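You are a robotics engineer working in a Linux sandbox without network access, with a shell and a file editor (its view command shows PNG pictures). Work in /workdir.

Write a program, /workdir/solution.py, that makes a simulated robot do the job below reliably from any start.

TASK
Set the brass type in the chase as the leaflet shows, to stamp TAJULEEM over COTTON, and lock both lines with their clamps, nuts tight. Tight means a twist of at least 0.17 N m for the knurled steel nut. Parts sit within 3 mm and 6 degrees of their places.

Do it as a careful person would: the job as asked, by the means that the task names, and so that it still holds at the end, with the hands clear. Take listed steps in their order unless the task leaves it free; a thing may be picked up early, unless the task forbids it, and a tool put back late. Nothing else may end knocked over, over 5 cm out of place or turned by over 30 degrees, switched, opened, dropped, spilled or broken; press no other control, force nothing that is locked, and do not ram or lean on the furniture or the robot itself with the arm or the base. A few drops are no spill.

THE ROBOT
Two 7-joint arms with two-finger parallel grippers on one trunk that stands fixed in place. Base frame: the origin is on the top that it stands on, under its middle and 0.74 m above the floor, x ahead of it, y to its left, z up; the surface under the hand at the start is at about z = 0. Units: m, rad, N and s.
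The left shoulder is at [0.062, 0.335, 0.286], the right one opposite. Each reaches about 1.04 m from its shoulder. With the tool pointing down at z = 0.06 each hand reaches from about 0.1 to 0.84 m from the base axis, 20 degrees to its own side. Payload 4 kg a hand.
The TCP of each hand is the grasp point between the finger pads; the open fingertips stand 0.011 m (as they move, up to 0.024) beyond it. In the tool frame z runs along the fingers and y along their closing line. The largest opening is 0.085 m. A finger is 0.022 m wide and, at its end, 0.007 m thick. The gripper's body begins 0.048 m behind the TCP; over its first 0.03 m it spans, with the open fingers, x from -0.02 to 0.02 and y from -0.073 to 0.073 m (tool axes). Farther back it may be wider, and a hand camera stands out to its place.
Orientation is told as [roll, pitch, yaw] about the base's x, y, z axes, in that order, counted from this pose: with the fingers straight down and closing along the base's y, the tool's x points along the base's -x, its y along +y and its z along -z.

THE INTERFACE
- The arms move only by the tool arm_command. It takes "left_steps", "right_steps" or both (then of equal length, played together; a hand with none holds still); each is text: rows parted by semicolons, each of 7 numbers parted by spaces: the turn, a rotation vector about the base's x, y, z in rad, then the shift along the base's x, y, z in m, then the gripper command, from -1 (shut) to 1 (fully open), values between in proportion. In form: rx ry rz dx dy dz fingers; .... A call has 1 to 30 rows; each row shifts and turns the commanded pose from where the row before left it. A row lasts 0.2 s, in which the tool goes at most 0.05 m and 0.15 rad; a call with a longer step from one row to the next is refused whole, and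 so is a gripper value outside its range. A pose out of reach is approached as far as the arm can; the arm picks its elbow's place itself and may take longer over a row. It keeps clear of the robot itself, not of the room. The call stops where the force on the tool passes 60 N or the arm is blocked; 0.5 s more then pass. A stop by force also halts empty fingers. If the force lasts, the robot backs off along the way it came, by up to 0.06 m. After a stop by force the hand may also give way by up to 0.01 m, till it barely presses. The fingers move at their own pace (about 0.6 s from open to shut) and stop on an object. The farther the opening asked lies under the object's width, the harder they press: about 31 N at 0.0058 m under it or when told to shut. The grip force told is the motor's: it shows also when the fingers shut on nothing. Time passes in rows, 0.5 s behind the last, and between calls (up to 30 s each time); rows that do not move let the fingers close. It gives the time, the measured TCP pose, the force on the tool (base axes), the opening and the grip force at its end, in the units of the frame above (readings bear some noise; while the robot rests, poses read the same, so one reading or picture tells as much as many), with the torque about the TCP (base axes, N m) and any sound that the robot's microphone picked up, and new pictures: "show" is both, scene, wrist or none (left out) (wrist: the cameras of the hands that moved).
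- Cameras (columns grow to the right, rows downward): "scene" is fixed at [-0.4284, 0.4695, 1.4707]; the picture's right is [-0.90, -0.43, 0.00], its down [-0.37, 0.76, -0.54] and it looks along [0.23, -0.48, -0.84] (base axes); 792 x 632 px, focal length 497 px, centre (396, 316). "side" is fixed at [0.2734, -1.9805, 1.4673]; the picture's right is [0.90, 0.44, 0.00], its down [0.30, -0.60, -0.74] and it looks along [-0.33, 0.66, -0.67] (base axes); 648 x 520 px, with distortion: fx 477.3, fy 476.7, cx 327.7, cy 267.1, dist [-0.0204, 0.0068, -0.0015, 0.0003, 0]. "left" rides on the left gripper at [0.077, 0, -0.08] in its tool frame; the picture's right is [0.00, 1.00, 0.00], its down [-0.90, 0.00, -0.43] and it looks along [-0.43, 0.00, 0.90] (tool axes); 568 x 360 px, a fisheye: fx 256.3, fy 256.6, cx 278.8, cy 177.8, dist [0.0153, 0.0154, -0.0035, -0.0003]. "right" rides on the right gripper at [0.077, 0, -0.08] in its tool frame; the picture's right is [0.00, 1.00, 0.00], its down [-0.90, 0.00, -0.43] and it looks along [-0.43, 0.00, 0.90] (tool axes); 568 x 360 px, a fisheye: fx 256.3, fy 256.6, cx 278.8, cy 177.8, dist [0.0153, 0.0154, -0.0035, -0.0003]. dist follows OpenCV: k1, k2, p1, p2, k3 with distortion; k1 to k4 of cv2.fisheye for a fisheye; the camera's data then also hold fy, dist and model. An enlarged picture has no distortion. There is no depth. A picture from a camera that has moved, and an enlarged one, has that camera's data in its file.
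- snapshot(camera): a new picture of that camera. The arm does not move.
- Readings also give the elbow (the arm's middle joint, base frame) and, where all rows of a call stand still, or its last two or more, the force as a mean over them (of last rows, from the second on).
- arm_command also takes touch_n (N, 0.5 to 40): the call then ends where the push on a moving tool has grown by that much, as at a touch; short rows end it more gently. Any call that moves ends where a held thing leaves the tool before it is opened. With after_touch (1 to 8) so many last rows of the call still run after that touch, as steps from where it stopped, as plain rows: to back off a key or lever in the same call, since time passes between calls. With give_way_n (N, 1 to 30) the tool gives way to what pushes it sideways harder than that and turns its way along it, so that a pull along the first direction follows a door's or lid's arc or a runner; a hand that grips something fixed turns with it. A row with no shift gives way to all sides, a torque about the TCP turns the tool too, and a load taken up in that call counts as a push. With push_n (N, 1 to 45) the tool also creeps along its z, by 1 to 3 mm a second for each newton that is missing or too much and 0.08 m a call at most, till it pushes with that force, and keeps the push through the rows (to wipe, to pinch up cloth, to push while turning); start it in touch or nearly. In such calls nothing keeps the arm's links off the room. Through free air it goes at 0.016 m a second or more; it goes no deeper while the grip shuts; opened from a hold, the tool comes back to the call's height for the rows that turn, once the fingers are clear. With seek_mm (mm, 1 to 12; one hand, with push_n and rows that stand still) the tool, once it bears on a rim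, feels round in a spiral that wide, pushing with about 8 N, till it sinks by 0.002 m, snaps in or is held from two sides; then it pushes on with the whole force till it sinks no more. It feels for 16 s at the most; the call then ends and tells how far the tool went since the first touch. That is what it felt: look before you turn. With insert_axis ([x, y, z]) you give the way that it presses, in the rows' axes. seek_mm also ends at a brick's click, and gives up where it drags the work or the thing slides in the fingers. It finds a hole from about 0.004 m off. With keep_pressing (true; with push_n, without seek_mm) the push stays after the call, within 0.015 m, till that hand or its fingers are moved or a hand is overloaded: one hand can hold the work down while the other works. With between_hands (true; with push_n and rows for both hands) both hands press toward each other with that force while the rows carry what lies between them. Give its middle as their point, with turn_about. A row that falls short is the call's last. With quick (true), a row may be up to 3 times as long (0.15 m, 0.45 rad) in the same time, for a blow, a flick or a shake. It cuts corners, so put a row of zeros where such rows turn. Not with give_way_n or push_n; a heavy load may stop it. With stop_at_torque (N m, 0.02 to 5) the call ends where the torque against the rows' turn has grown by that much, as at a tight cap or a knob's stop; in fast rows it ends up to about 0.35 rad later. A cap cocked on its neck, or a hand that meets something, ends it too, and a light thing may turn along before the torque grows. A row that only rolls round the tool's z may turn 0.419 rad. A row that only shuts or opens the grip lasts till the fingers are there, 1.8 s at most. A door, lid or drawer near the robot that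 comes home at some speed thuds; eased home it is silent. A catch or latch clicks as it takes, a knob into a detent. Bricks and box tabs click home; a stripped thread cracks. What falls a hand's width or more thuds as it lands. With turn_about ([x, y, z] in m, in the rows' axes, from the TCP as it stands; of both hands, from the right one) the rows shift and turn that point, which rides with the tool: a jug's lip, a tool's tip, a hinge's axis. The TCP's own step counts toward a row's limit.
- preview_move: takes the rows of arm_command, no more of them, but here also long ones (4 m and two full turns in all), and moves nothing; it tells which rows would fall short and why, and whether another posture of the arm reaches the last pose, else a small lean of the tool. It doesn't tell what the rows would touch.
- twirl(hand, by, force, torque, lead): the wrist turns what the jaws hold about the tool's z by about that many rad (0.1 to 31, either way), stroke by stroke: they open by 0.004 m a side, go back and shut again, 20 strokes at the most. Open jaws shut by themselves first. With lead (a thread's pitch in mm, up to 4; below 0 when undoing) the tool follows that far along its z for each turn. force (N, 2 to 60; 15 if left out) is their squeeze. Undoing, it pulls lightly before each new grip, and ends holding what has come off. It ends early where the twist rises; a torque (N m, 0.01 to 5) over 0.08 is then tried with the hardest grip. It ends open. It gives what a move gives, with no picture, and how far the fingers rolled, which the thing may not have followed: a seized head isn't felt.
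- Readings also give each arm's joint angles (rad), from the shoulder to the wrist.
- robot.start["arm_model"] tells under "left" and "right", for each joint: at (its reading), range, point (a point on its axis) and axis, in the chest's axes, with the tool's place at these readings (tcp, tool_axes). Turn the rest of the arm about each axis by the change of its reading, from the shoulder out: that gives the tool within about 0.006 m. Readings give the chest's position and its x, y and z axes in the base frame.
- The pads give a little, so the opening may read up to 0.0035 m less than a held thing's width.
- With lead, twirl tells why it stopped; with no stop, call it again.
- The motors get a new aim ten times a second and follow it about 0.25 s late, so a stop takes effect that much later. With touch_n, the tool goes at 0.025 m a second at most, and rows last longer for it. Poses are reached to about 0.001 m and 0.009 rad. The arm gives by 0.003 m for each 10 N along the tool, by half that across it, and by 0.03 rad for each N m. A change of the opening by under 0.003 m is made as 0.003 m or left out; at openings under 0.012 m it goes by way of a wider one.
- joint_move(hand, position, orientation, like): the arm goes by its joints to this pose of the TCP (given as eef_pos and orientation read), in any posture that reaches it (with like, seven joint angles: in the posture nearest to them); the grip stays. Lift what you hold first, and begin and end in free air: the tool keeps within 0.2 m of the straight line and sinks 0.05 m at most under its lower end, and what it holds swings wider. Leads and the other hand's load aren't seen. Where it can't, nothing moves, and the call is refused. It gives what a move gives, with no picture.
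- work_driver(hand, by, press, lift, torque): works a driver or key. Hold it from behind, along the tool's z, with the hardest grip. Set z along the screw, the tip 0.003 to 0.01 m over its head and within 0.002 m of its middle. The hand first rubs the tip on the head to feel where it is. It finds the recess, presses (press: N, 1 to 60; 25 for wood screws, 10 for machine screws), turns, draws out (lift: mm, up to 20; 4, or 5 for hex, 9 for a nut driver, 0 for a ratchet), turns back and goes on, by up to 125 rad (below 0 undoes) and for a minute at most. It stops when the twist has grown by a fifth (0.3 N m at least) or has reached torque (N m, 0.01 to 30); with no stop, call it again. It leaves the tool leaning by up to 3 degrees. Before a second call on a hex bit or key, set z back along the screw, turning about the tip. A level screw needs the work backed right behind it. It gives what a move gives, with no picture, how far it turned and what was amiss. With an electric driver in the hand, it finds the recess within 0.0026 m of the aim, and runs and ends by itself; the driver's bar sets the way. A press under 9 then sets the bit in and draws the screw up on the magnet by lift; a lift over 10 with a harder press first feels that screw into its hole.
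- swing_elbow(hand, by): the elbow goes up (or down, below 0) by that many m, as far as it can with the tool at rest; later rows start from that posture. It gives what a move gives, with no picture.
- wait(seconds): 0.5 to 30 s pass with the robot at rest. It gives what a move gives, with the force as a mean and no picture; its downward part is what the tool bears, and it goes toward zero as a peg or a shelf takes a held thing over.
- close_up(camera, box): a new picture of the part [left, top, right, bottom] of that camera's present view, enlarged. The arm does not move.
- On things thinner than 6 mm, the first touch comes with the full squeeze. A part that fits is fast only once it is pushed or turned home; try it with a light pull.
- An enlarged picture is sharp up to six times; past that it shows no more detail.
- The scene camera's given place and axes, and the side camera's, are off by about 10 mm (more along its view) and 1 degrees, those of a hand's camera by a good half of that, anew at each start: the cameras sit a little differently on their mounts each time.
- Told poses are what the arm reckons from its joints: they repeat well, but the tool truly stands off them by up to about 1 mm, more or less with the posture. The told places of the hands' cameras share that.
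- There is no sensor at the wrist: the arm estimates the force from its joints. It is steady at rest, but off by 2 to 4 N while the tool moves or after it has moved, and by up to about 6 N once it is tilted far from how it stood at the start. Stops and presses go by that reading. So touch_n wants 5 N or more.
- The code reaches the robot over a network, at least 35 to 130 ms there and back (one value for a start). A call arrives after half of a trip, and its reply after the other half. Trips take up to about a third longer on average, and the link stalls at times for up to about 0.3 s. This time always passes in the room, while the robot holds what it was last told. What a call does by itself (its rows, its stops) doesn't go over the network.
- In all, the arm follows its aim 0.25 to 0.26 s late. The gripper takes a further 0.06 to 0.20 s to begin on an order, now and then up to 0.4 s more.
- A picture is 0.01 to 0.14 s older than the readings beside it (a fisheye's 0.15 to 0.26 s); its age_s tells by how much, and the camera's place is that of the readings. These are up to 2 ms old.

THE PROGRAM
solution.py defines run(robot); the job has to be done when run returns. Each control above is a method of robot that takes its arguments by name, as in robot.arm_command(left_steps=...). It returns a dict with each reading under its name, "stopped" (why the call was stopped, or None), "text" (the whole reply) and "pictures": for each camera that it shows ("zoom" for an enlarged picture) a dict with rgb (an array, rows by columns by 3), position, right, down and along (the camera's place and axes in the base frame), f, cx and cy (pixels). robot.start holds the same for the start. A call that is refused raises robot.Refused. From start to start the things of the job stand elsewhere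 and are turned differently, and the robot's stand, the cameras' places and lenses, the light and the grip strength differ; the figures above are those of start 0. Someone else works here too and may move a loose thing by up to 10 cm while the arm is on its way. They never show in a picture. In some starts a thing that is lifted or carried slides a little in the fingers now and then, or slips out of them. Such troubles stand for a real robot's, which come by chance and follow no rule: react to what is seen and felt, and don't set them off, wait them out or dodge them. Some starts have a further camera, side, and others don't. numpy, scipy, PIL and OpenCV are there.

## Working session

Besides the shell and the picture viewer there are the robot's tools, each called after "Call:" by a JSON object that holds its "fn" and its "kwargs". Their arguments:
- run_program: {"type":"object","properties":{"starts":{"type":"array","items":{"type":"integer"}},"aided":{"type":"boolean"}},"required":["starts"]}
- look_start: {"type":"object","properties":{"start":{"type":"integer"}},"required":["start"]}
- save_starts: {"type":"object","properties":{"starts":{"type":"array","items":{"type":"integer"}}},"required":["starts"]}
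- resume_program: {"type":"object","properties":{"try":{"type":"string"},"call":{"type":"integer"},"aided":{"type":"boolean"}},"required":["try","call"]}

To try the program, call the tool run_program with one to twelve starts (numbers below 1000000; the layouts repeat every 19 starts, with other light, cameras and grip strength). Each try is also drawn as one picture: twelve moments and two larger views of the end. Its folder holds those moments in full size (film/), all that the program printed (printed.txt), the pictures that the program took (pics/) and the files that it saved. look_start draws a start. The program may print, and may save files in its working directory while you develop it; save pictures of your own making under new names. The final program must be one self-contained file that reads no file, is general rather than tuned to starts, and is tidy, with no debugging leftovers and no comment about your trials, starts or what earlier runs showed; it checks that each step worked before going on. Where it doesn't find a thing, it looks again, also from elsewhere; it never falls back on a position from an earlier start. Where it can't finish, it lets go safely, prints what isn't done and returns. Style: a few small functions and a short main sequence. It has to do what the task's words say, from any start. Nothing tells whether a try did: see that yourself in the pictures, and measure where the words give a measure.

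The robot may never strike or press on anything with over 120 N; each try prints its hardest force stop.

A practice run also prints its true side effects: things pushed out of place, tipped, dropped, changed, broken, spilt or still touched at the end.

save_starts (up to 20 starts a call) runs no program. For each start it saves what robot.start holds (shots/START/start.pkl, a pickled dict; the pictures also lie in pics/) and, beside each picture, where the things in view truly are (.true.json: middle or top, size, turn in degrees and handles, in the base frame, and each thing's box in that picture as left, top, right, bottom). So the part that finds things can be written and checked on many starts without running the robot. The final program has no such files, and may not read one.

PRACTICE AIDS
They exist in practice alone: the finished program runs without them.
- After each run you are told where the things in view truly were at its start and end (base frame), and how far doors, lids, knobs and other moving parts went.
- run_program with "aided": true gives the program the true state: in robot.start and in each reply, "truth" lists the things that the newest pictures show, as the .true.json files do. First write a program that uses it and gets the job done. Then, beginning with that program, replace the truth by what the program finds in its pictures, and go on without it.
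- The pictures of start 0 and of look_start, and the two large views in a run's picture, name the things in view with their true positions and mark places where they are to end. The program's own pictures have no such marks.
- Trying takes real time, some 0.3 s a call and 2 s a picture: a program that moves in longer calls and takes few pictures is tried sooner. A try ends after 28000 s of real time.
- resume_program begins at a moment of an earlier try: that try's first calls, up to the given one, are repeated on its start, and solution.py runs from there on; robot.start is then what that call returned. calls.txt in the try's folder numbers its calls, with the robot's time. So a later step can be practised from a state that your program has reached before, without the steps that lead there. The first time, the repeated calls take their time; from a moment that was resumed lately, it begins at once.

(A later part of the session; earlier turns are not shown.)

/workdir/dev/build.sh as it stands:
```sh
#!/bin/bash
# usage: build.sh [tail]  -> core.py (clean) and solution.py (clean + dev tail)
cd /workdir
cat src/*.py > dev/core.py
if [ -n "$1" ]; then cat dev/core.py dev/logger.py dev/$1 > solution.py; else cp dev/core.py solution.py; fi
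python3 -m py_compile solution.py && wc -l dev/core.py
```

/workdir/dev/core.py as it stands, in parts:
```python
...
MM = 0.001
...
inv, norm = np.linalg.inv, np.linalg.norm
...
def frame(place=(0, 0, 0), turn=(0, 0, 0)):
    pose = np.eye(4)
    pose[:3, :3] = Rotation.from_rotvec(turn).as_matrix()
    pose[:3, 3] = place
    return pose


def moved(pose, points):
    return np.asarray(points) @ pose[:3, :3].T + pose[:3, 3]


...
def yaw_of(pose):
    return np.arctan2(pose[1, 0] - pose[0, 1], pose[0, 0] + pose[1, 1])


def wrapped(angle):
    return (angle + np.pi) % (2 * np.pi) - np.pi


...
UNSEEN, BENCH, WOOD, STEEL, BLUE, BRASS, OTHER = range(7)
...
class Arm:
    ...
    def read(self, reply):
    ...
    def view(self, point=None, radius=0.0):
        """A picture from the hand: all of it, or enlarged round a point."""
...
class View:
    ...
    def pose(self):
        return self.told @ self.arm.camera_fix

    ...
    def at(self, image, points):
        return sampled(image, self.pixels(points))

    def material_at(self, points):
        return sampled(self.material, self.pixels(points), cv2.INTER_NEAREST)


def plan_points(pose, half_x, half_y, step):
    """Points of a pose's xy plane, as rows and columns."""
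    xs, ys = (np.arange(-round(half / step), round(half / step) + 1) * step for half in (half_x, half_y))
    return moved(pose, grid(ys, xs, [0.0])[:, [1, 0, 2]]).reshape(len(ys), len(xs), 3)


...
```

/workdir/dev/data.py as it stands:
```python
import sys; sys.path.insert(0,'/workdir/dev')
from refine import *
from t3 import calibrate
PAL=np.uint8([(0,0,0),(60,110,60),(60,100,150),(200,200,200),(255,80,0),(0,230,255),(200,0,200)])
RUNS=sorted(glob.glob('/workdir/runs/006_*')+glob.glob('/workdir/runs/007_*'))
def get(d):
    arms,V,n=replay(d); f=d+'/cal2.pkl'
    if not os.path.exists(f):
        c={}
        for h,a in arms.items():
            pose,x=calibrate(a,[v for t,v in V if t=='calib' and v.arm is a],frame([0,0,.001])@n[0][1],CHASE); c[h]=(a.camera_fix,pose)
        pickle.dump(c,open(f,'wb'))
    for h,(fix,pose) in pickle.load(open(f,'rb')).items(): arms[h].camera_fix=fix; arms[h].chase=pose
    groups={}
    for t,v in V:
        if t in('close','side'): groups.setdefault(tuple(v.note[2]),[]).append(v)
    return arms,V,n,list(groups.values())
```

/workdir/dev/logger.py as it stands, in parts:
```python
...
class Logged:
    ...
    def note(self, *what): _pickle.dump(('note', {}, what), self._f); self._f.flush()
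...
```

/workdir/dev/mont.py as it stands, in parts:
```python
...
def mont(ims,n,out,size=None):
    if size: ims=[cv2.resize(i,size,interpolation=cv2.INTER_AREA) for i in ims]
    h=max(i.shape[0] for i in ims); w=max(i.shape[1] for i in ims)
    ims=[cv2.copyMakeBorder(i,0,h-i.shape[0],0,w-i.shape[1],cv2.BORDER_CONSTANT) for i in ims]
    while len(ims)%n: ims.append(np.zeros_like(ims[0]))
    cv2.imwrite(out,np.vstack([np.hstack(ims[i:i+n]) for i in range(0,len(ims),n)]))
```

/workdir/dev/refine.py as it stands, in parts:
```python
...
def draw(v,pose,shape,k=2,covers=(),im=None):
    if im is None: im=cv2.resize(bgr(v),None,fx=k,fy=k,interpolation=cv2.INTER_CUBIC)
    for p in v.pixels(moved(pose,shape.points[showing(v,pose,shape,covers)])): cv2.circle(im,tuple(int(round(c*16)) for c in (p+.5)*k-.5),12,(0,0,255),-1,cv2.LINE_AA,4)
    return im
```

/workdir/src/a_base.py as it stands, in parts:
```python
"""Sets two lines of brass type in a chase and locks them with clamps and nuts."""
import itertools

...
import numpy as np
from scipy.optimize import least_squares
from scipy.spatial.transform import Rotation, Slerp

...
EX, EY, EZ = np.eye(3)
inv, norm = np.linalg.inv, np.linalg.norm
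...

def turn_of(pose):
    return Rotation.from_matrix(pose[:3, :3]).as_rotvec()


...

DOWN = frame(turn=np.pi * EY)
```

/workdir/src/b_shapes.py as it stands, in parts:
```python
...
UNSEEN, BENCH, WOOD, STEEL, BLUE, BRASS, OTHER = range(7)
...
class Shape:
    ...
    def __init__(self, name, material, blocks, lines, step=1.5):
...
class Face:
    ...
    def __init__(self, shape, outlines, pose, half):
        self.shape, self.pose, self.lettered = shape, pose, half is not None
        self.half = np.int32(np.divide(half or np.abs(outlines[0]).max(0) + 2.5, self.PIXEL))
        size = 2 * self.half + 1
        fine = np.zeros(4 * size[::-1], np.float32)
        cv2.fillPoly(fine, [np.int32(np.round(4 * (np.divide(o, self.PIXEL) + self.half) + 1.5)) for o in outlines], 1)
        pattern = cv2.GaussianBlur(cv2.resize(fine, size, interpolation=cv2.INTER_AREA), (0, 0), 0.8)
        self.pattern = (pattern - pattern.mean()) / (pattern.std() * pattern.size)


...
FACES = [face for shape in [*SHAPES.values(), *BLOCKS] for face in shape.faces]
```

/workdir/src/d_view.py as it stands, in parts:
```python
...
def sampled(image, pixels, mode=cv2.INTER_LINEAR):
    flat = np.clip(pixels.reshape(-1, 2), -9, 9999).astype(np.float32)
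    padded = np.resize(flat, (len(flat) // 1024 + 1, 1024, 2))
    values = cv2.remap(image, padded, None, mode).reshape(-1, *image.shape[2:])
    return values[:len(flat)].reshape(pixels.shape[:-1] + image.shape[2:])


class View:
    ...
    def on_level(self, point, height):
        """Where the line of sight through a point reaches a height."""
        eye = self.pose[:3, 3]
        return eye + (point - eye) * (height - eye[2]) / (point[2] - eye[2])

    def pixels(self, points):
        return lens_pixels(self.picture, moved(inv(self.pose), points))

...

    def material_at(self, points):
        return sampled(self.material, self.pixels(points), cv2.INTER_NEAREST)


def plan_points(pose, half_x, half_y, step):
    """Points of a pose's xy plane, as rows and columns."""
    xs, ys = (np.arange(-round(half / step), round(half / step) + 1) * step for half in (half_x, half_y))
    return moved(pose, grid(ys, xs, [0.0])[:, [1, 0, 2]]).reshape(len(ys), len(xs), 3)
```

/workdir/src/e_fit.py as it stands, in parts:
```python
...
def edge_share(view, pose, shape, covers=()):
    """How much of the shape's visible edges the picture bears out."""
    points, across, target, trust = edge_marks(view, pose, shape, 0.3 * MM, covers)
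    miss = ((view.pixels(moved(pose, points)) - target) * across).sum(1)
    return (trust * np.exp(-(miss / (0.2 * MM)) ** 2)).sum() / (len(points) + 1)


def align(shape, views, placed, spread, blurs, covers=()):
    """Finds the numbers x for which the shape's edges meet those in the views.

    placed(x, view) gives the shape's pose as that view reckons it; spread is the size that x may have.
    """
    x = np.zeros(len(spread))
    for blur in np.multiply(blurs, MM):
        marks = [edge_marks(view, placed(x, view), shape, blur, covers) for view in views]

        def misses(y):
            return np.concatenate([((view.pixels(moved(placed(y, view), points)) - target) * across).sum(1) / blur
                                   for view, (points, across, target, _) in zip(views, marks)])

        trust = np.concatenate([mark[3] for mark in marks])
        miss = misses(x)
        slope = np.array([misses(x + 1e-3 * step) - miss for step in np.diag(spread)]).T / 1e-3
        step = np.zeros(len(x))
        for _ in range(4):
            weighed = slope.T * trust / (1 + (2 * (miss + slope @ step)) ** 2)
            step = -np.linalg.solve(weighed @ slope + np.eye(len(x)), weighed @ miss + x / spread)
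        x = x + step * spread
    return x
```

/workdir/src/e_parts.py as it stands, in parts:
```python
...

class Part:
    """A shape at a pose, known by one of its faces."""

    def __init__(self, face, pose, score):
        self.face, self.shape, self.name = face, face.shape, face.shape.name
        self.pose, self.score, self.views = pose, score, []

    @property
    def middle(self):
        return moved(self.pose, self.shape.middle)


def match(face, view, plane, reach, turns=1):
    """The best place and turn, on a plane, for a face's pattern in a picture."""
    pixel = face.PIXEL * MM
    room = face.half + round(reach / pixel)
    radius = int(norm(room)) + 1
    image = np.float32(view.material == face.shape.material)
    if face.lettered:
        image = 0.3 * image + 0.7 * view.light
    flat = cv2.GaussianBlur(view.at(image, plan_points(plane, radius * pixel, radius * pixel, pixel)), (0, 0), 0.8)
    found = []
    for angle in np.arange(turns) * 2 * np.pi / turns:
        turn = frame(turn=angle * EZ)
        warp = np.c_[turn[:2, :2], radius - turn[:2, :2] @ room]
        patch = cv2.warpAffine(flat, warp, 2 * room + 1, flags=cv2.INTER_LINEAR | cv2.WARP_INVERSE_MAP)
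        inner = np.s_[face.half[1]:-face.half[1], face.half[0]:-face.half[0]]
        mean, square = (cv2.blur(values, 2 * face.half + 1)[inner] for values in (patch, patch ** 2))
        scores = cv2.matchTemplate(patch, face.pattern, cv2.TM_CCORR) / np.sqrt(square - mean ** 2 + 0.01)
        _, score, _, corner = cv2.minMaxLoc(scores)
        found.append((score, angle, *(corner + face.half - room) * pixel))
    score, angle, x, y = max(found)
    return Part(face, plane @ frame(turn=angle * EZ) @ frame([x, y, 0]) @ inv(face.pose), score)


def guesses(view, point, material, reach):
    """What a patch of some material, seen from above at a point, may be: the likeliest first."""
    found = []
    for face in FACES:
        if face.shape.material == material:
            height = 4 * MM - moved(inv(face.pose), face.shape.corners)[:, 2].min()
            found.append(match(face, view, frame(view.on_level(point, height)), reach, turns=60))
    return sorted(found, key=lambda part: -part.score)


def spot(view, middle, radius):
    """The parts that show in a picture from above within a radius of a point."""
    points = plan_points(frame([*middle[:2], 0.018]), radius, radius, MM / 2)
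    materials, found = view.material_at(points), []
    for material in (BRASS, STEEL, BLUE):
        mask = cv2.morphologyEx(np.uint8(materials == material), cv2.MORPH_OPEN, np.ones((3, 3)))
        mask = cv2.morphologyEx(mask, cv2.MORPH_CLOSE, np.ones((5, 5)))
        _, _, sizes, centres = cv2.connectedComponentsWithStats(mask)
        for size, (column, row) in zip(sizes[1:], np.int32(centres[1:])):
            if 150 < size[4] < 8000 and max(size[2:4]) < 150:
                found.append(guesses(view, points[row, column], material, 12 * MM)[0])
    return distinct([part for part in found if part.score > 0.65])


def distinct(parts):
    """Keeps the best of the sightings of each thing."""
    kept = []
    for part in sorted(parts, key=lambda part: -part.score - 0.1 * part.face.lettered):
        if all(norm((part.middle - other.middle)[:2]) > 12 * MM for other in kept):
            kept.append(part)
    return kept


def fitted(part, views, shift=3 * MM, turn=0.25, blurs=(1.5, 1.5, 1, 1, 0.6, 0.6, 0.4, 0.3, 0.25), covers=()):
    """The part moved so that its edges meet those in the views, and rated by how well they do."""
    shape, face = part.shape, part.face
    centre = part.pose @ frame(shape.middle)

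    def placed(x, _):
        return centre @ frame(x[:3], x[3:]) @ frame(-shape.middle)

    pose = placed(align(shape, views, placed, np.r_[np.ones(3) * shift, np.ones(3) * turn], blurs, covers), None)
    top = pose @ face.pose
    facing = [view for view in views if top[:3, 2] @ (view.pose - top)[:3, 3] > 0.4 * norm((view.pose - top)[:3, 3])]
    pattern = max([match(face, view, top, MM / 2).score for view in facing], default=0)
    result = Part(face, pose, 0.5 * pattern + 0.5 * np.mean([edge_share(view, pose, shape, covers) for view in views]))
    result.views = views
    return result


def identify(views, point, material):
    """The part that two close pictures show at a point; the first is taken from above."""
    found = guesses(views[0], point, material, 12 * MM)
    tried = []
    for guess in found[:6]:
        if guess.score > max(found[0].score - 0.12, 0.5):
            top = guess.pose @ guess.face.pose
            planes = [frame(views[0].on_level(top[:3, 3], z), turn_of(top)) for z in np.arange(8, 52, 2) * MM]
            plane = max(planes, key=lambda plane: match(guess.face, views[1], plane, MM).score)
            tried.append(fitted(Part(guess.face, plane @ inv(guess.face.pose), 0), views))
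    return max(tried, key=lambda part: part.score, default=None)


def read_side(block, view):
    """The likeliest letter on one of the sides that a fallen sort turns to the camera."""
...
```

View /workdir/m1.png

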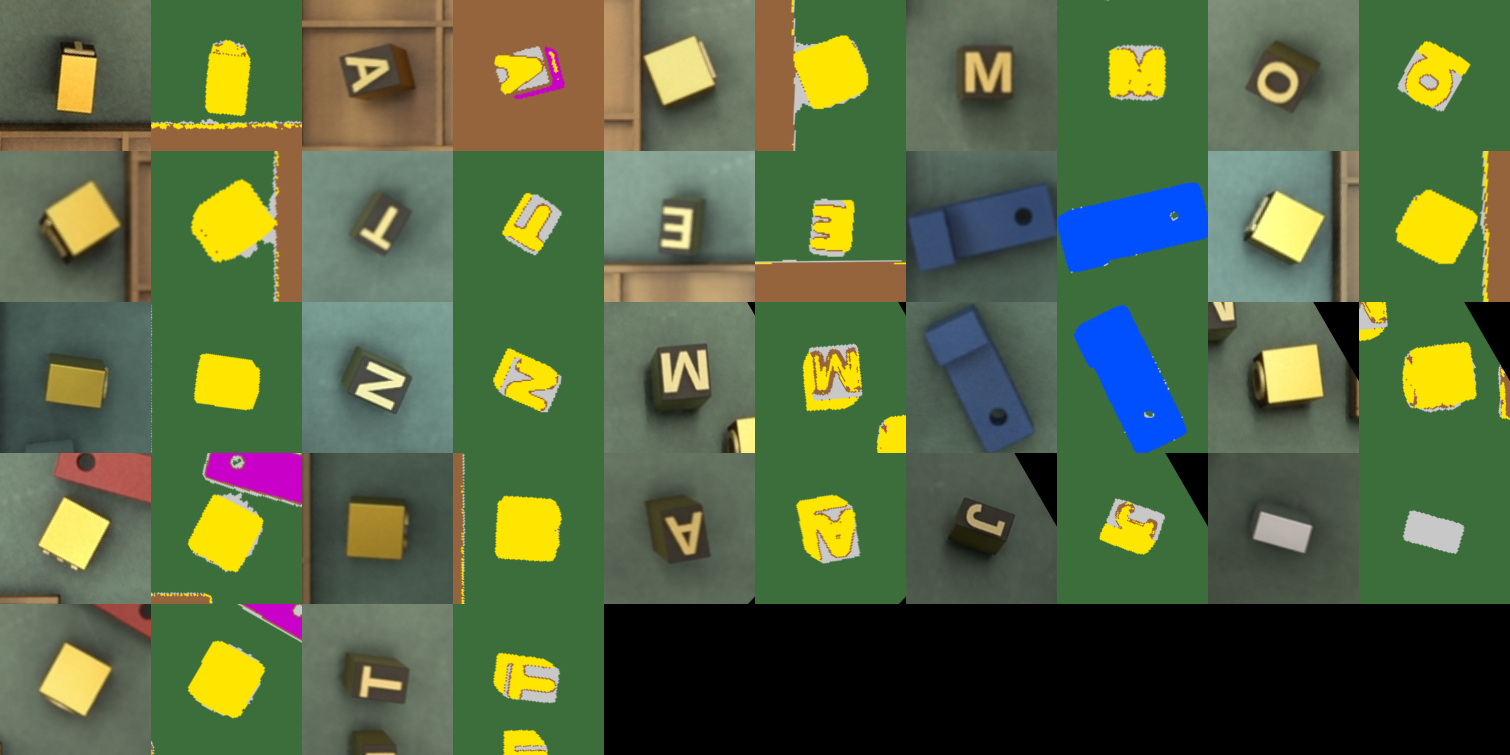

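```bash
cd /workdir && python3 - <<'EOF'
s=open('src/e_parts.py').read()
s=s.replace('''    image = np.float32(view.material == face.shape.material)
    if face.lettered:
        image = 0.3 * image + 0.7 * view.light
''','''    image = view.light if face.lettered else np.float32(view.material == face.shape.material)
''')
s=s.replace("    return sorted(found, key=lambda part: -part.score)\n","    return sorted(found, key=Part.rank)\n")
s=s.replace("sorted(parts, key=lambda part: -part.score - 0.1 * part.face.lettered)","sorted(parts, key=Part.rank)").replace("> 12 * MM for other","> 16 * MM for other")
s=s.replace('''        return moved(self.pose, self.shape.middle)
''','''        return moved(self.pose, self.shape.middle)

    def rank(self):
        """A letter that reads well comes before a plain patch, and one that reads badly after it."""
        return -self.score - (self.score - 0.76) * self.face.lettered
''')
s=s.replace("if guess.score > max(found[0].score - 0.12, 0.5):","if guess.score > 0.5 and guess.rank() < found[0].rank() + 0.15:")
s=s.replace("if part.score > 0.65]","if part.rank() < -0.65]")
open('src/e_parts.py','w').write(s)
EOF
sed -i 's/0),.2)/0),.27)/' dev/t18.py; dev/build.sh collect.py; python3 dev/t18.py | grep -v extra &
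cat > dev/t19.py <<'EOF'
import sys,time; sys.path.insert(0,'dev')
from data import *
def nm(t): return t['name'][6].upper() if 'brass' in t['name'] else t['name'].split()[-1]
ims=[]; good=[]
for d in RUNS:
    arms,V,n,G=get(d); out=[]
    for g in G:
        if len(g)<2: continue
        _,name,c,t=g[0].note; mat=BRASS if 'brass' in name else BLUE if 'blue' in name else STEEL
        p=identify(g[:2],c+np.random.uniform(-.004,.004,3),mat)
        if p is None: out.append(f'{name}:None'); continue
        tilt=np.degrees(np.arccos(p.pose[2,2]))
        if p.name=='block':
            r=[read_side(p,v) for v in g[1:]]; s=' '.join(f'{q.name}{q.score:.2f}' if q else '-' for q in r); q=fitted(max([q for q in r if q],key=lambda q:q.score),g)
            out.append(f"{nm(t)}:block{p.score:.2f} [{s}] {q.name}{q.score:.2f} {((q.middle-t['centre'])*1000).round(1)}"); ims.append(draw(g[1],q.pose,q.shape,1)[130:-130,130:-130]); continue
        if t:
            e=(p.middle-t['centre'])*1000; ey=np.degrees(wrapped((yaw_of(p.pose)-np.radians(t['yaw']))*(k:=len(p.shape.alike)>1 and 2 or 1))/k)
            if p.name==nm(t) and norm(e[:2])<1.8 and abs(e[2]-1)<1.8 and abs(ey)<2 and abs(tilt-t['tilt'])<2.5: good.append((p.name,p.score,*e,ey,tilt-t['tilt'])); continue
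            out.append(f"{nm(t)}:{p.name}{p.score:.2f} {e.round(1)} y{ey:.0f} t{tilt:.0f}/{t['tilt']}")
        else:
            out.append(f"{p.name}{p.score:.2f} z{p.middle[2]*1000:.1f} t{tilt:.0f}")
            if tilt<3: continue
        ims.append(draw(g[1],p.pose,p.shape,1)[130:-130,130:-130])
    print(d[-6:],'; '.join(out))
A=np.array([g[1:] for g in good]); print(len(good),A.mean(0).round(2),A.std(0).round(2),sorted((round(g[1],2).item(),g[0]) for g in good)[:8])
mont(ims,7,'m2.png',(220,220))
EOF
python3 dev/t19.py; wait
```

```text
711 dev/core.py
start1 clamp0.82 z11.1 t0; nut0.77 z6.7 t3; spacer0.83 z10.1 t0; nut0.80 z5.0 t3; C:C0.76 [-1.   0.  -1.3] y-0 t2/0; M:M0.79 [-1.  -0.5 -1.6] y0 t1/0; T:block0.79 [L0.48 L0.36 T0.85 T0.37 L0.45] T0.74 [-0.8  0.7  0.2]; J:J0.78 [-1.1  1.5 -1.5] y1 t1/0; T:T0.80 [-0.8  0.7  2.9] y0 t1/0
start3 E:block0.84 [- L0.50 L0.57 E0.80 L0.35] E0.69 [-0.2 -0.   0.5]; spacer0.32 z-1.3 t2; nut0.79 z5.2 t2; C:C0.80 [-0.2 -1.9  1.4] y0 t1/0; clamp0.77 z11.2 t2; steel:None; spacer0.87 z10.4 t1; T:block0.81 [L0.37 T0.79 L0.44 L0.53 L0.48] T0.58 [ 0.8 -0.8  0.7]; nut0.79 z4.4 t1
start0 T:T0.90 [-0.4  1.1 -0.9] y0 t0/0; E:E0.89 [0.8 1.6 0.3] y1 t0/0; O:O0.82 [ 0.2  1.9 -0.9] y-0 t1/0; nut0.79 z5.8 t2; clamp0.81 z11.0 t0; nut0.76 z6.0 t2; L:L0.76 [-1.1  1.1  0.9] y-2 t3/0; J:J0.86 [-1.8  0.7  0.8] y-0 t1/0; steel:None; C:C0.70 [-1.9 -0.5  0. ] y0 t10/10; spacer0.78 z11.6 t2
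start4 steel:None; T:block0.78 [L0.33 T0.81 L0.45 L0.31 L0.40] T0.65 [0.3 1.2 0.6]; nut0.77 z6.3 t2; clamp0.81 z10.5 t0; C:block0.74 [L0.44 L0.52 T0.32 C0.80 L0.35] C0.68 [-0.7  0.4  0.5]; nut0.76 z6.9 t4; spacer0.84 z12.2 t90
start6 steel:None; steel:None; nut0.83 z5.0 t2; nut0.79 z6.4 t1; clamp0.84 z11.0 t0; steel:None; O:block0.76 [M0.16 J0.67 T0.37 L0.67 L0.40] J0.24 [1.8 0.  3.1]; spacer0.84 z10.4 t1
start7 E:block0.87 [E0.86 L0.46 L0.40 L0.44 E0.81] E0.71 [ 0.2 -0.5  0.2]; U:U0.83 [-0.1 -0.5 -1. ] y-0 t1/0; clamp0.65 z1.4 t177; clamp0.74 z10.8 t1; nut0.78 z6.3 t3; spacer0.72 z11.7 t88; nut0.70 z5.0 t1; steel:None; C:block0.88 [C0.69 L0.38 L0.35 C0.81 L0.36] C0.77 [-0.5 -0.8  0.6]
start9 spacer0.33 z3.1 t3; O:block0.82 [T0.31 L0.44 T0.29 T0.30 O0.80] O0.57 [ 0.2 -0.8  0.5]; nut0.76 z7.3 t3; clamp0.83 z11.3 t0; spacer0.88 z17.9 t1; nut0.78 z6.9 t3
91 [ 0.85  0.07 -0.12  0.42  0.04  0.61] [0.04 0.55 0.73 0.52 0.36 0.41] [(0.74, 'E'), (0.76, 'clamp'), (0.77, 'clamp'), (0.78, 'O'), (0.79, 'A'), (0.79, 'C'), (0.79, 'N'), (0.79, 'O')]
start1 24s 16 ['T(t90)->block 0.88 0mm']
start3 24s 16 ['E(t90)->block 0.73 3mm', 'T(t90)->block 0.72 2mm']
start0 16s 16 []
start4 18s 16 ['T(t90)->block 0.78 1mm', 'C(t90)->block 0.90 2mm']
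start6 17s 16 ['O(t90)->block 0.76 3mm']
start7 18s 16 ['E(t90)->block 0.82 2mm', 'C(t90)->block 0.72 2mm']
start9 17s 16 ['O(t90)->block 0.76 3mm']
```

View /workdir/m2.png

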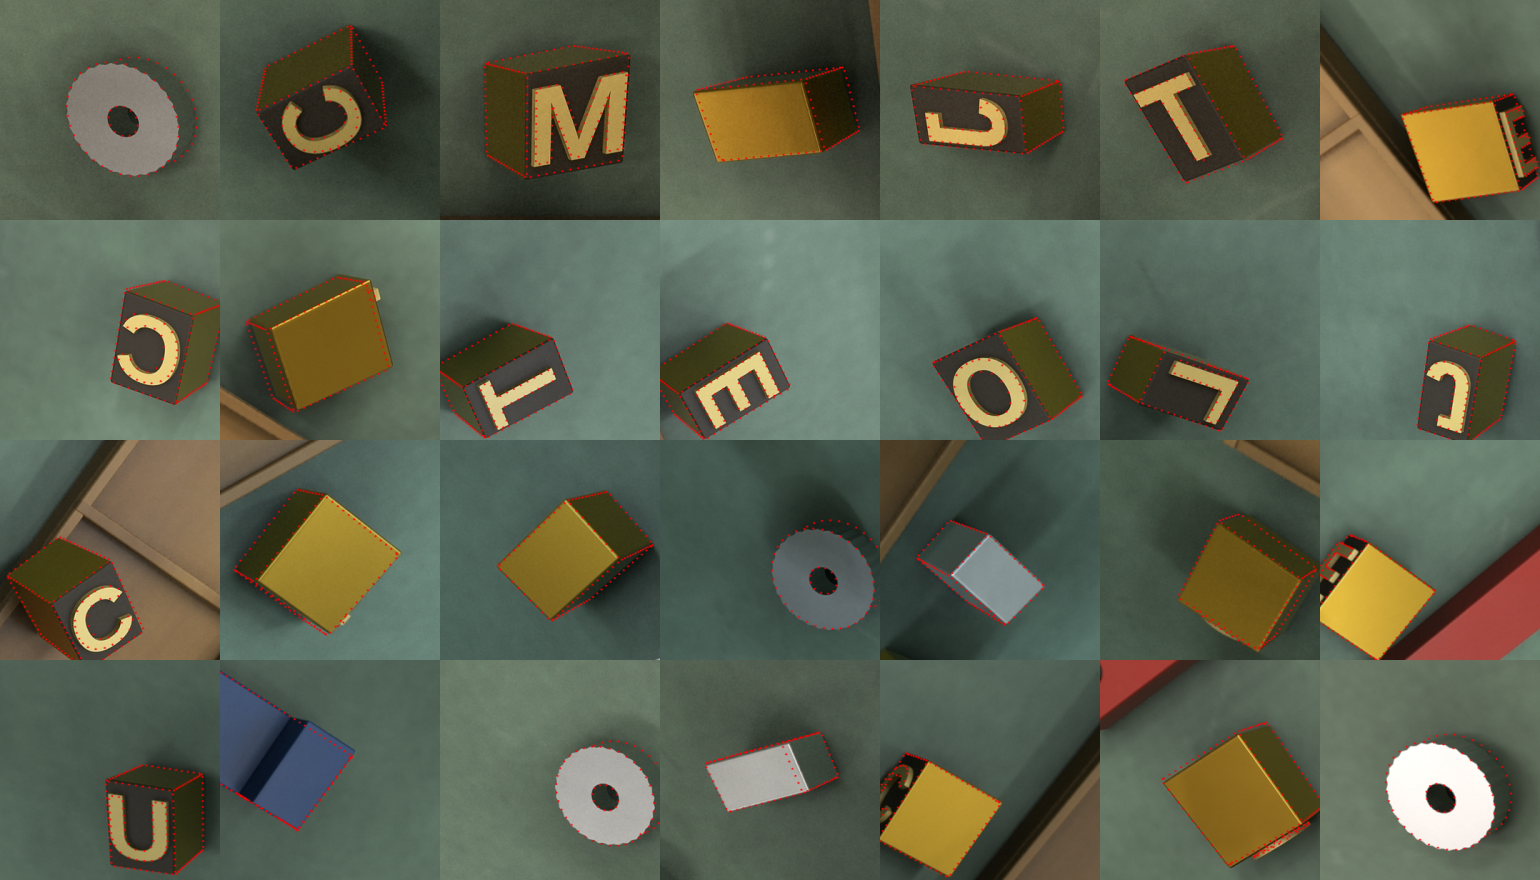

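```bash
cd /workdir && cat > dev/t20.py <<'EOF'
import sys; sys.path.insert(0,'dev')
from data import *
ims=[]
for d in [RUNS[4],RUNS[1],RUNS[6]]:
    arms,V,n,G=get(d)
    for g in G:
        if len(g)>2: ims+=[np.uint8(255*(bgr(v)/255)**.7)[100:-100,100:-100] for v in (g[2:]*2)[:4]]
mont(ims,8,'m1.png',(190,190))
EOF
python3 dev/t20.py
```

```text
(no output)
```

View /workdir/m1.png

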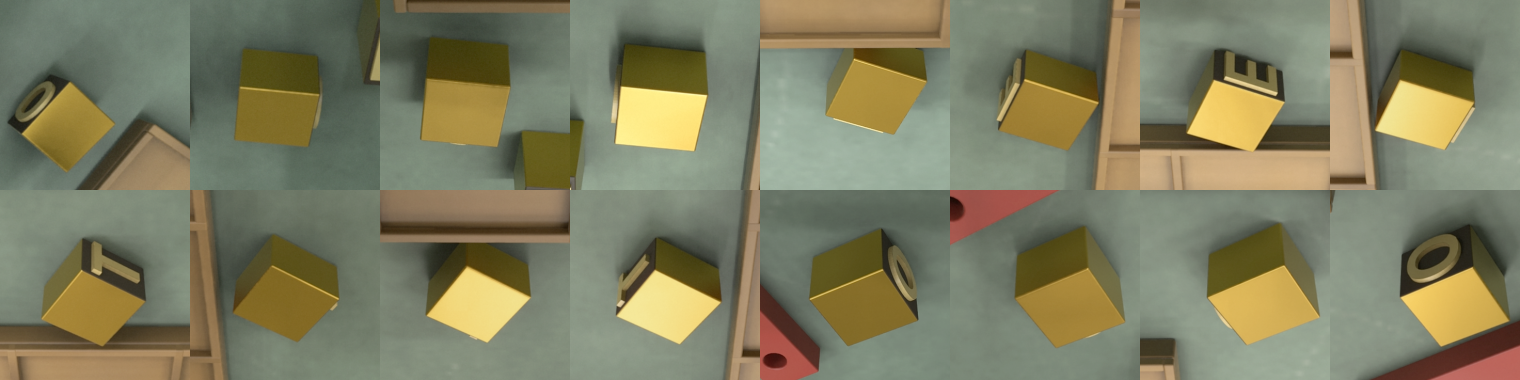

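```bash
cd /workdir && cat > dev/t21.py <<'EOF'
import sys; sys.path.insert(0,'dev')
from data import *
ims=[]
for d,key in [(RUNS[1],'brass a'),(RUNS[2],'brass c'),(RUNS[3],'blank'),(RUNS[0],'brass u')]:
    arms,V,n,G=get(d); g=[g for g in G if g[0].note[1].startswith(key)][0]; t=g[0].note[3]; print(t['foot_top_z'],end=' ')
    p=identify(g[:2],g[0].note[2],BRASS if 'brass' in key else STEEL); zp=moved(p.pose,p.shape.corners)[:,2].min()-t['foot_top_z'][0]
    zs=np.arange(0,.02,.0005); cs=[]
    for z in zs:
        P=plan_points(frame([*t['centre'][:2],z+zp]),.04,.04,.25*MM); a,b=[v.at(v.light,P) for v in g[:2]]
        a,b=[i-cv2.GaussianBlur(i,(0,0),5) for i in(a,b)]; f=lambda i:cv2.blur(i,(13,13)); cs.append(f(a*b)/np.sqrt(f(a*a)*f(b*b)+1e-6))
    cs=np.array(cs); Z=zs[cs.argmax(0)]; ok=(cs.max(0)>.85)&(g[0].material_at(P)==WOOD)&(cs.max(0)-cs.mean(0)>.5)
    h=np.histogram(Z[ok]*1000,np.arange(-.25,20,1))[0]; print(round(zp*1000,1),h)
    im=cv2.applyColorMap(np.uint8(Z/.02*255),2); im[~ok]=g[0].at(bgr(g[0]),P)[~ok]; ims.append(im)
mont(ims,4,'m1.png')
arms,V,n,G=get(RUNS[1]); w=[v for t,v in V if t in('start','wide')]
cv2.imwrite('m2.png',np.vstack([cv2.imread('m1.png')[:,:1136],np.hstack([bgr(w[1]),bgr(w[2])])]))
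EOF
python3 dev/t21.py
```

```text
[0.008, 0.031] 0.5 [   0  161  802    0    0    0    0   76  924 1707 1351  416   14   13
   35   29   72   46   82  214]
[0.008, 0.035] 1.2 [2331  298  153   48   95   63   57    4   47   43 1068 1523   30    2
    0    0    0    0    0    0]
[0.008, 0.027] 1.1 [ 171  574  379    0    0    0    0    0   62  220 1619 8477 2575  135
   43   12    0    0    0    0]
[0.008, 0.031] 1.2 [  53 1427 1117    0    0    0    0    0   17 1625 5666 1392  661  212
    5    0    7   15   24   27]
```

View /workdir/m2.png

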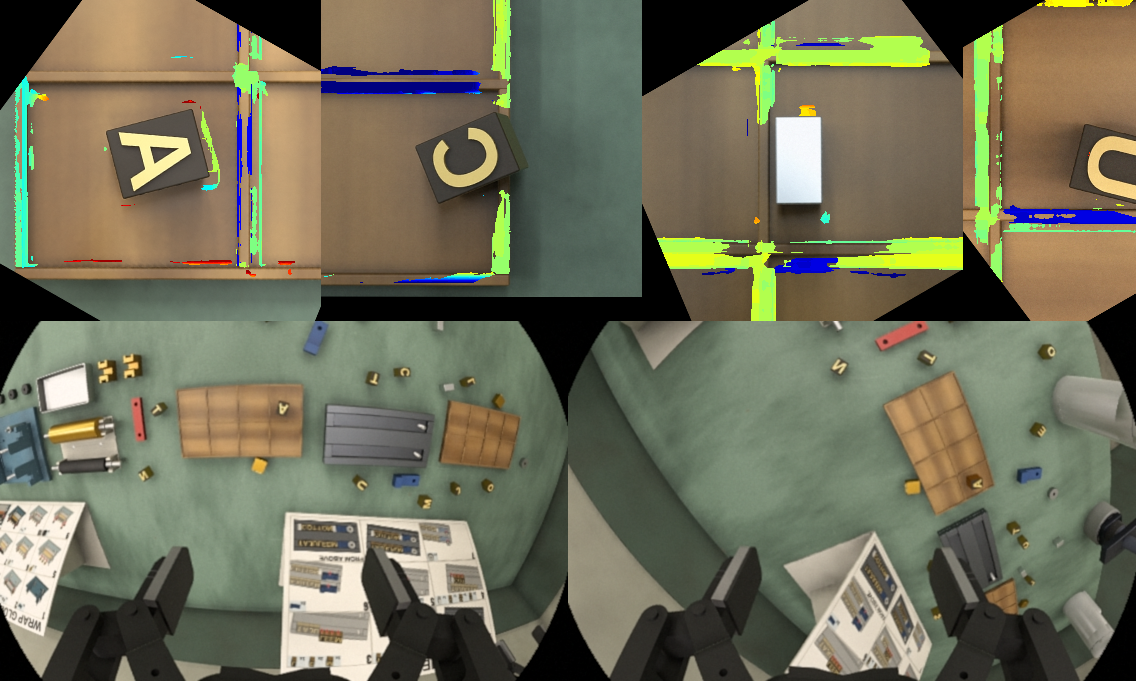

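```bash
cd /workdir && python3 - <<'EOF'
s=open('src/e_fit.py').read()
s=s.replace("trust = np.concatenate([mark[3] for mark in marks])","trust = 0.1 * np.concatenate([mark[3] for mark in marks])")
open('src/e_fit.py','w').write(s)

s=open('src/d_view.py').read()
s=s.replace('''    def material_at(self, points):
        return sampled(self.material, self.pixels(points), cv2.INTER_NEAREST)
''','''    def material_at(self, points):
        return sampled(self.material, self.pixels(points), cv2.INTER_NEAREST)

    @functools.cached_property
    def lowness(self):
        """2 where the bench shows, 1 where a tray does, 0 for all else."""
        width = int(2.5 * MM * self.picture['f'] / self.pose[2, 3]) | 1
        lowness = np.uint8(2 * (self.material == BENCH) + (self.material == WOOD))
        return cv2.morphologyEx(lowness, cv2.MORPH_CLOSE, np.ones((width, width)))
''')
open('src/d_view.py','w').write(s)
s=open('src/a_base.py').read().replace("import itertools","import functools\nimport itertools").replace("from scipy.optimize import least_squares\n","")
s=s.replace('''def turn_of(''','''def all_moved(poses, points):
    return np.einsum('nij,kj->nki', poses[:, :3, :3], points) + poses[:, None, :3, 3]


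def turn_of(''')
s=s.replace('''DOWN = frame''','''def within(points, boxes, margin=0.0):
    points = points[..., None, :]
    return ((points > boxes[:, 0] - margin) & (points < boxes[:, 1] + margin)).all(-1).any(-1)


DOWN = frame''')
open('src/a_base.py','w').write(s)

s=open('src/e_parts.py').read()
a=s.index('def fitted('); 
s=s[:a]+'''def fitted(part, views, spread=LOOSE, covers=()):
    """The part moved so that its edges meet those in the views, and rated by how well they do."""
    shape, face = part.shape, part.face
    centre = part.pose @ frame(shape.middle)

    def placed(x, view):
        shift = np.r_[0, 0, 0, x[6:]].reshape(-1, 3)[views.index(view)]
        return frame(shift) @ centre @ frame(x[:3], x[3:6]) @ frame(-shape.middle)

    spread = np.r_[spread, np.full(3 * len(views) - 3, 0.8 * MM)]
    x = align(shape, views, placed, spread, (1.5, 1.5, 1, 1, 0.6, 0.6, 0.4, 0.3, 0.25), covers)
    poses = [placed(x, view) for view in views]
    pattern = max(match(face, view, pose @ face.pose, MM / 2).score * faces_camera(pose @ face.pose, view)
                  for view, pose in zip(views, poses))
    edges = np.mean([edge_share(view, pose, shape, covers) for view, pose in zip(views, poses)])
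    return Part(face, poses[0], (pattern + edges) / 2, views)


def faces_camera(plane, view):
    sight = (view.pose - plane)[:3, 3]
    return plane[:3, 2] @ sight > 0.3 * norm(sight)


def settled(part):
    """A part that is nearly flat on the bench is taken to be quite so."""
    up = part.pose[2, :3]
    axis = np.round(up)
    if up @ axis < 0.992 or abs(norm(axis) - 1) > 0.1:
        return part
    pose = frame(turn=np.cross(part.pose[:3, :3] @ axis, EZ)) @ part.pose
    pose[:3, 3] += part.middle - moved(pose, part.shape.middle)
    gap = moved(pose, part.shape.corners)[:, 2].min() - BENCH_TOP
    if gap < 4 * MM:
        top = moved(pose, part.face.pose[:3, 3])
        part.pose = frame(part.views[0].on_level(top, top[2] - gap) - top) @ pose
    return part


def identify(views, point, material):
    """The part that two close pictures show at a point; the first is taken from above."""
    found = guesses(views[0], point, material, 12 * MM)
    tried = []
    for guess in found[:6]:
        if guess.score > 0.5 and guess.rank() < found[0].rank() + 0.15:
            top = guess.pose @ guess.face.pose
            heights = guess.face.height + np.arange(0, 26, 2) * MM
            planes = [frame(views[0].on_level(top[:3, 3], z), turn_of(top)) for z in heights]
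            plane = max(planes, key=lambda plane: match(guess.face, views[1], plane, MM).score)
            tried.append(settled(fitted(Part(guess.face, plane @ inv(guess.face.pose)), views)))
    return max(tried, key=lambda part: part.score, default=None)


def sides(block):
    """The planes of a fallen sort's four upright sides."""
    for angle in np.arange(4) * np.pi / 2:
        side = frame(turn=angle * EZ)
        out = np.abs(side[:3, 0]) @ block.shape.size / 2 + 0.7 * MM
        yield block.pose @ side @ frame([out, 0, block.shape.high[2] - 8 * MM], np.pi / 2 * EY)


def read_sides(block, view):
    """The sort that a block is, if a picture shows its letter on one side."""
    found = [match(face, view, plane, 7 * MM, turns=4)
             for plane in sides(block) if faces_camera(plane, view) for face in FACES if face.lettered]
    found = [part for part in sorted(found, key=Part.rank)[:5] if part.score > 0.55]
    tried = [fitted(fitted(part, [view]), block.views + [view]) for part in found]
    return max([settled(part) for part in tried if part.score > SURE], key=lambda part: part.score, default=None)
'''
s=s.replace('''    def __init__(self, face, pose, score):
        self.face, self.shape, self.name = face, face.shape, face.shape.name
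        self.pose, self.score, self.views = pose, score, []
''','''    def __init__(self, face, pose, score=0.0, views=()):
        self.face, self.shape, self.name = face, face.shape, face.shape.name
        self.pose, self.score, self.views = pose, score, list(views)
''')
s=s.replace('''            height = 4 * MM - moved(inv(face.pose), face.shape.corners)[:, 2].min()
            found.append(match(face, view, frame(view.on_level(point, height)), reach, turns=60))''','''            found.append(match(face, view, frame(view.on_level(point, face.height + 4 * MM)), reach, turns=60))''')
s=s.replace("class Part:",'''BENCH_TOP = 1 * MM
SURE = 0.6    # least score of a fit that is believed
# How far a fit may shift and turn a part, along and about the part's own axes.
LOOSE = np.array([3 * MM, 3 * MM, 3 * MM, 0.2, 0.2, 0.2])
SLIGHT = np.array([2 * MM, 2 * MM, 2 * MM, 0.004, 0.004, 0.004])
GRIPPED = np.array([4 * MM, 1 * MM, 4 * MM, 0.01, 0.2, 0.01])


class Part:''')
open('src/e_parts.py','w').write(s)

s=open('src/b_shapes.py').read()
s=s.replace("        self.half = np.int32(","        self.height = -moved(inv(pose), shape.corners)[:, 2].min()\n        self.half = np.int32(")
open('src/b_shapes.py','w').write(s)
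EOF
dev/build.sh collect.py
python3 - <<'EOF'
s=open('/workdir/dev/t19.py').read()
a=s.index("            r=[read_side"); b=s.index("            out.append(f\"{nm(t)}:block")
s=s[:a]+"            r=[read_sides(p,v) for v in g[2:]]; s=' '.join(f'{q.name}{q.score:.2f}' if q else '-' for q in r); q=max([q for q in r if q]+[p],key=lambda q:q.score-(q is p))\n"+s[b:]
s=s.replace("norm(e[:2])<1.8","norm(e[:2])<2.5").replace("            out.append(f\"{p.name}{p.score:.2f} z","            if tilt>.5 or p.score<.75: out.append(f\"{p.name}{p.score:.2f} z")
open('/workdir/dev/t19.py','w').write(s)
EOF
time python3 dev/t19.py
```

```text
761 dev/core.py
start1 T:block0.83 [- T0.81 - -] T0.81 [-0.7  0.1  0.4]
start3 E:block0.83 [- - E0.74 -] E0.74 [-0.1  0.2  0.5]; spacer0.33 z10.5 t0; steel:None; T:block0.83 [T0.81 - - -] T0.81 [ 0.4 -0.9  0.9]
start0 steel:None
start4 steel:None; T:block0.82 [T0.79 - - -] T0.79 [0.4 1.2 0.9]; T:T0.90 [ 0.2  0.9 -0.1] y0 tnan/0; C:block0.79 [- - C0.77 -] C0.77 [-0.9  0.2  0.4]; spacer0.89 z11.4 t90
start6 steel:None; steel:None; steel:None; O:block0.85 [O0.70 - - -] O0.70 [1.6 0.1 0.6]
start7 E:block0.88 [- - - E0.74] E0.74 [ 0.3 -0.4  0.5]; clamp0.46 z11.0 t180; steel:None; C:block0.89 [- - C0.77 -] C0.77 [-0.5 -1.   1.3]
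start9 spacer0.32 z11.4 t90; O:block0.85 [- - - O0.73] O0.73 [ 0.  -0.5  0.6]
102 [ 0.88 -0.02 -0.05  0.04  0.03  0.03] [0.03 0.64 0.79 0.33 0.35 0.17] [(0.81, 'clamp'), (0.82, 'clamp'), (0.82, 'clamp'), (0.83, 'clamp'), (0.83, 'clamp'), (0.84, 'C'), (0.84, 'C'), (0.84, 'O')]/workdir/dev/t19.py:12: RuntimeWarning: invalid value encountered in arccos
  tilt=np.degrees(np.arccos(p.pose[2,2]))

real	0m58.949s
user	0m56.849s
sys	0m2.206s
```

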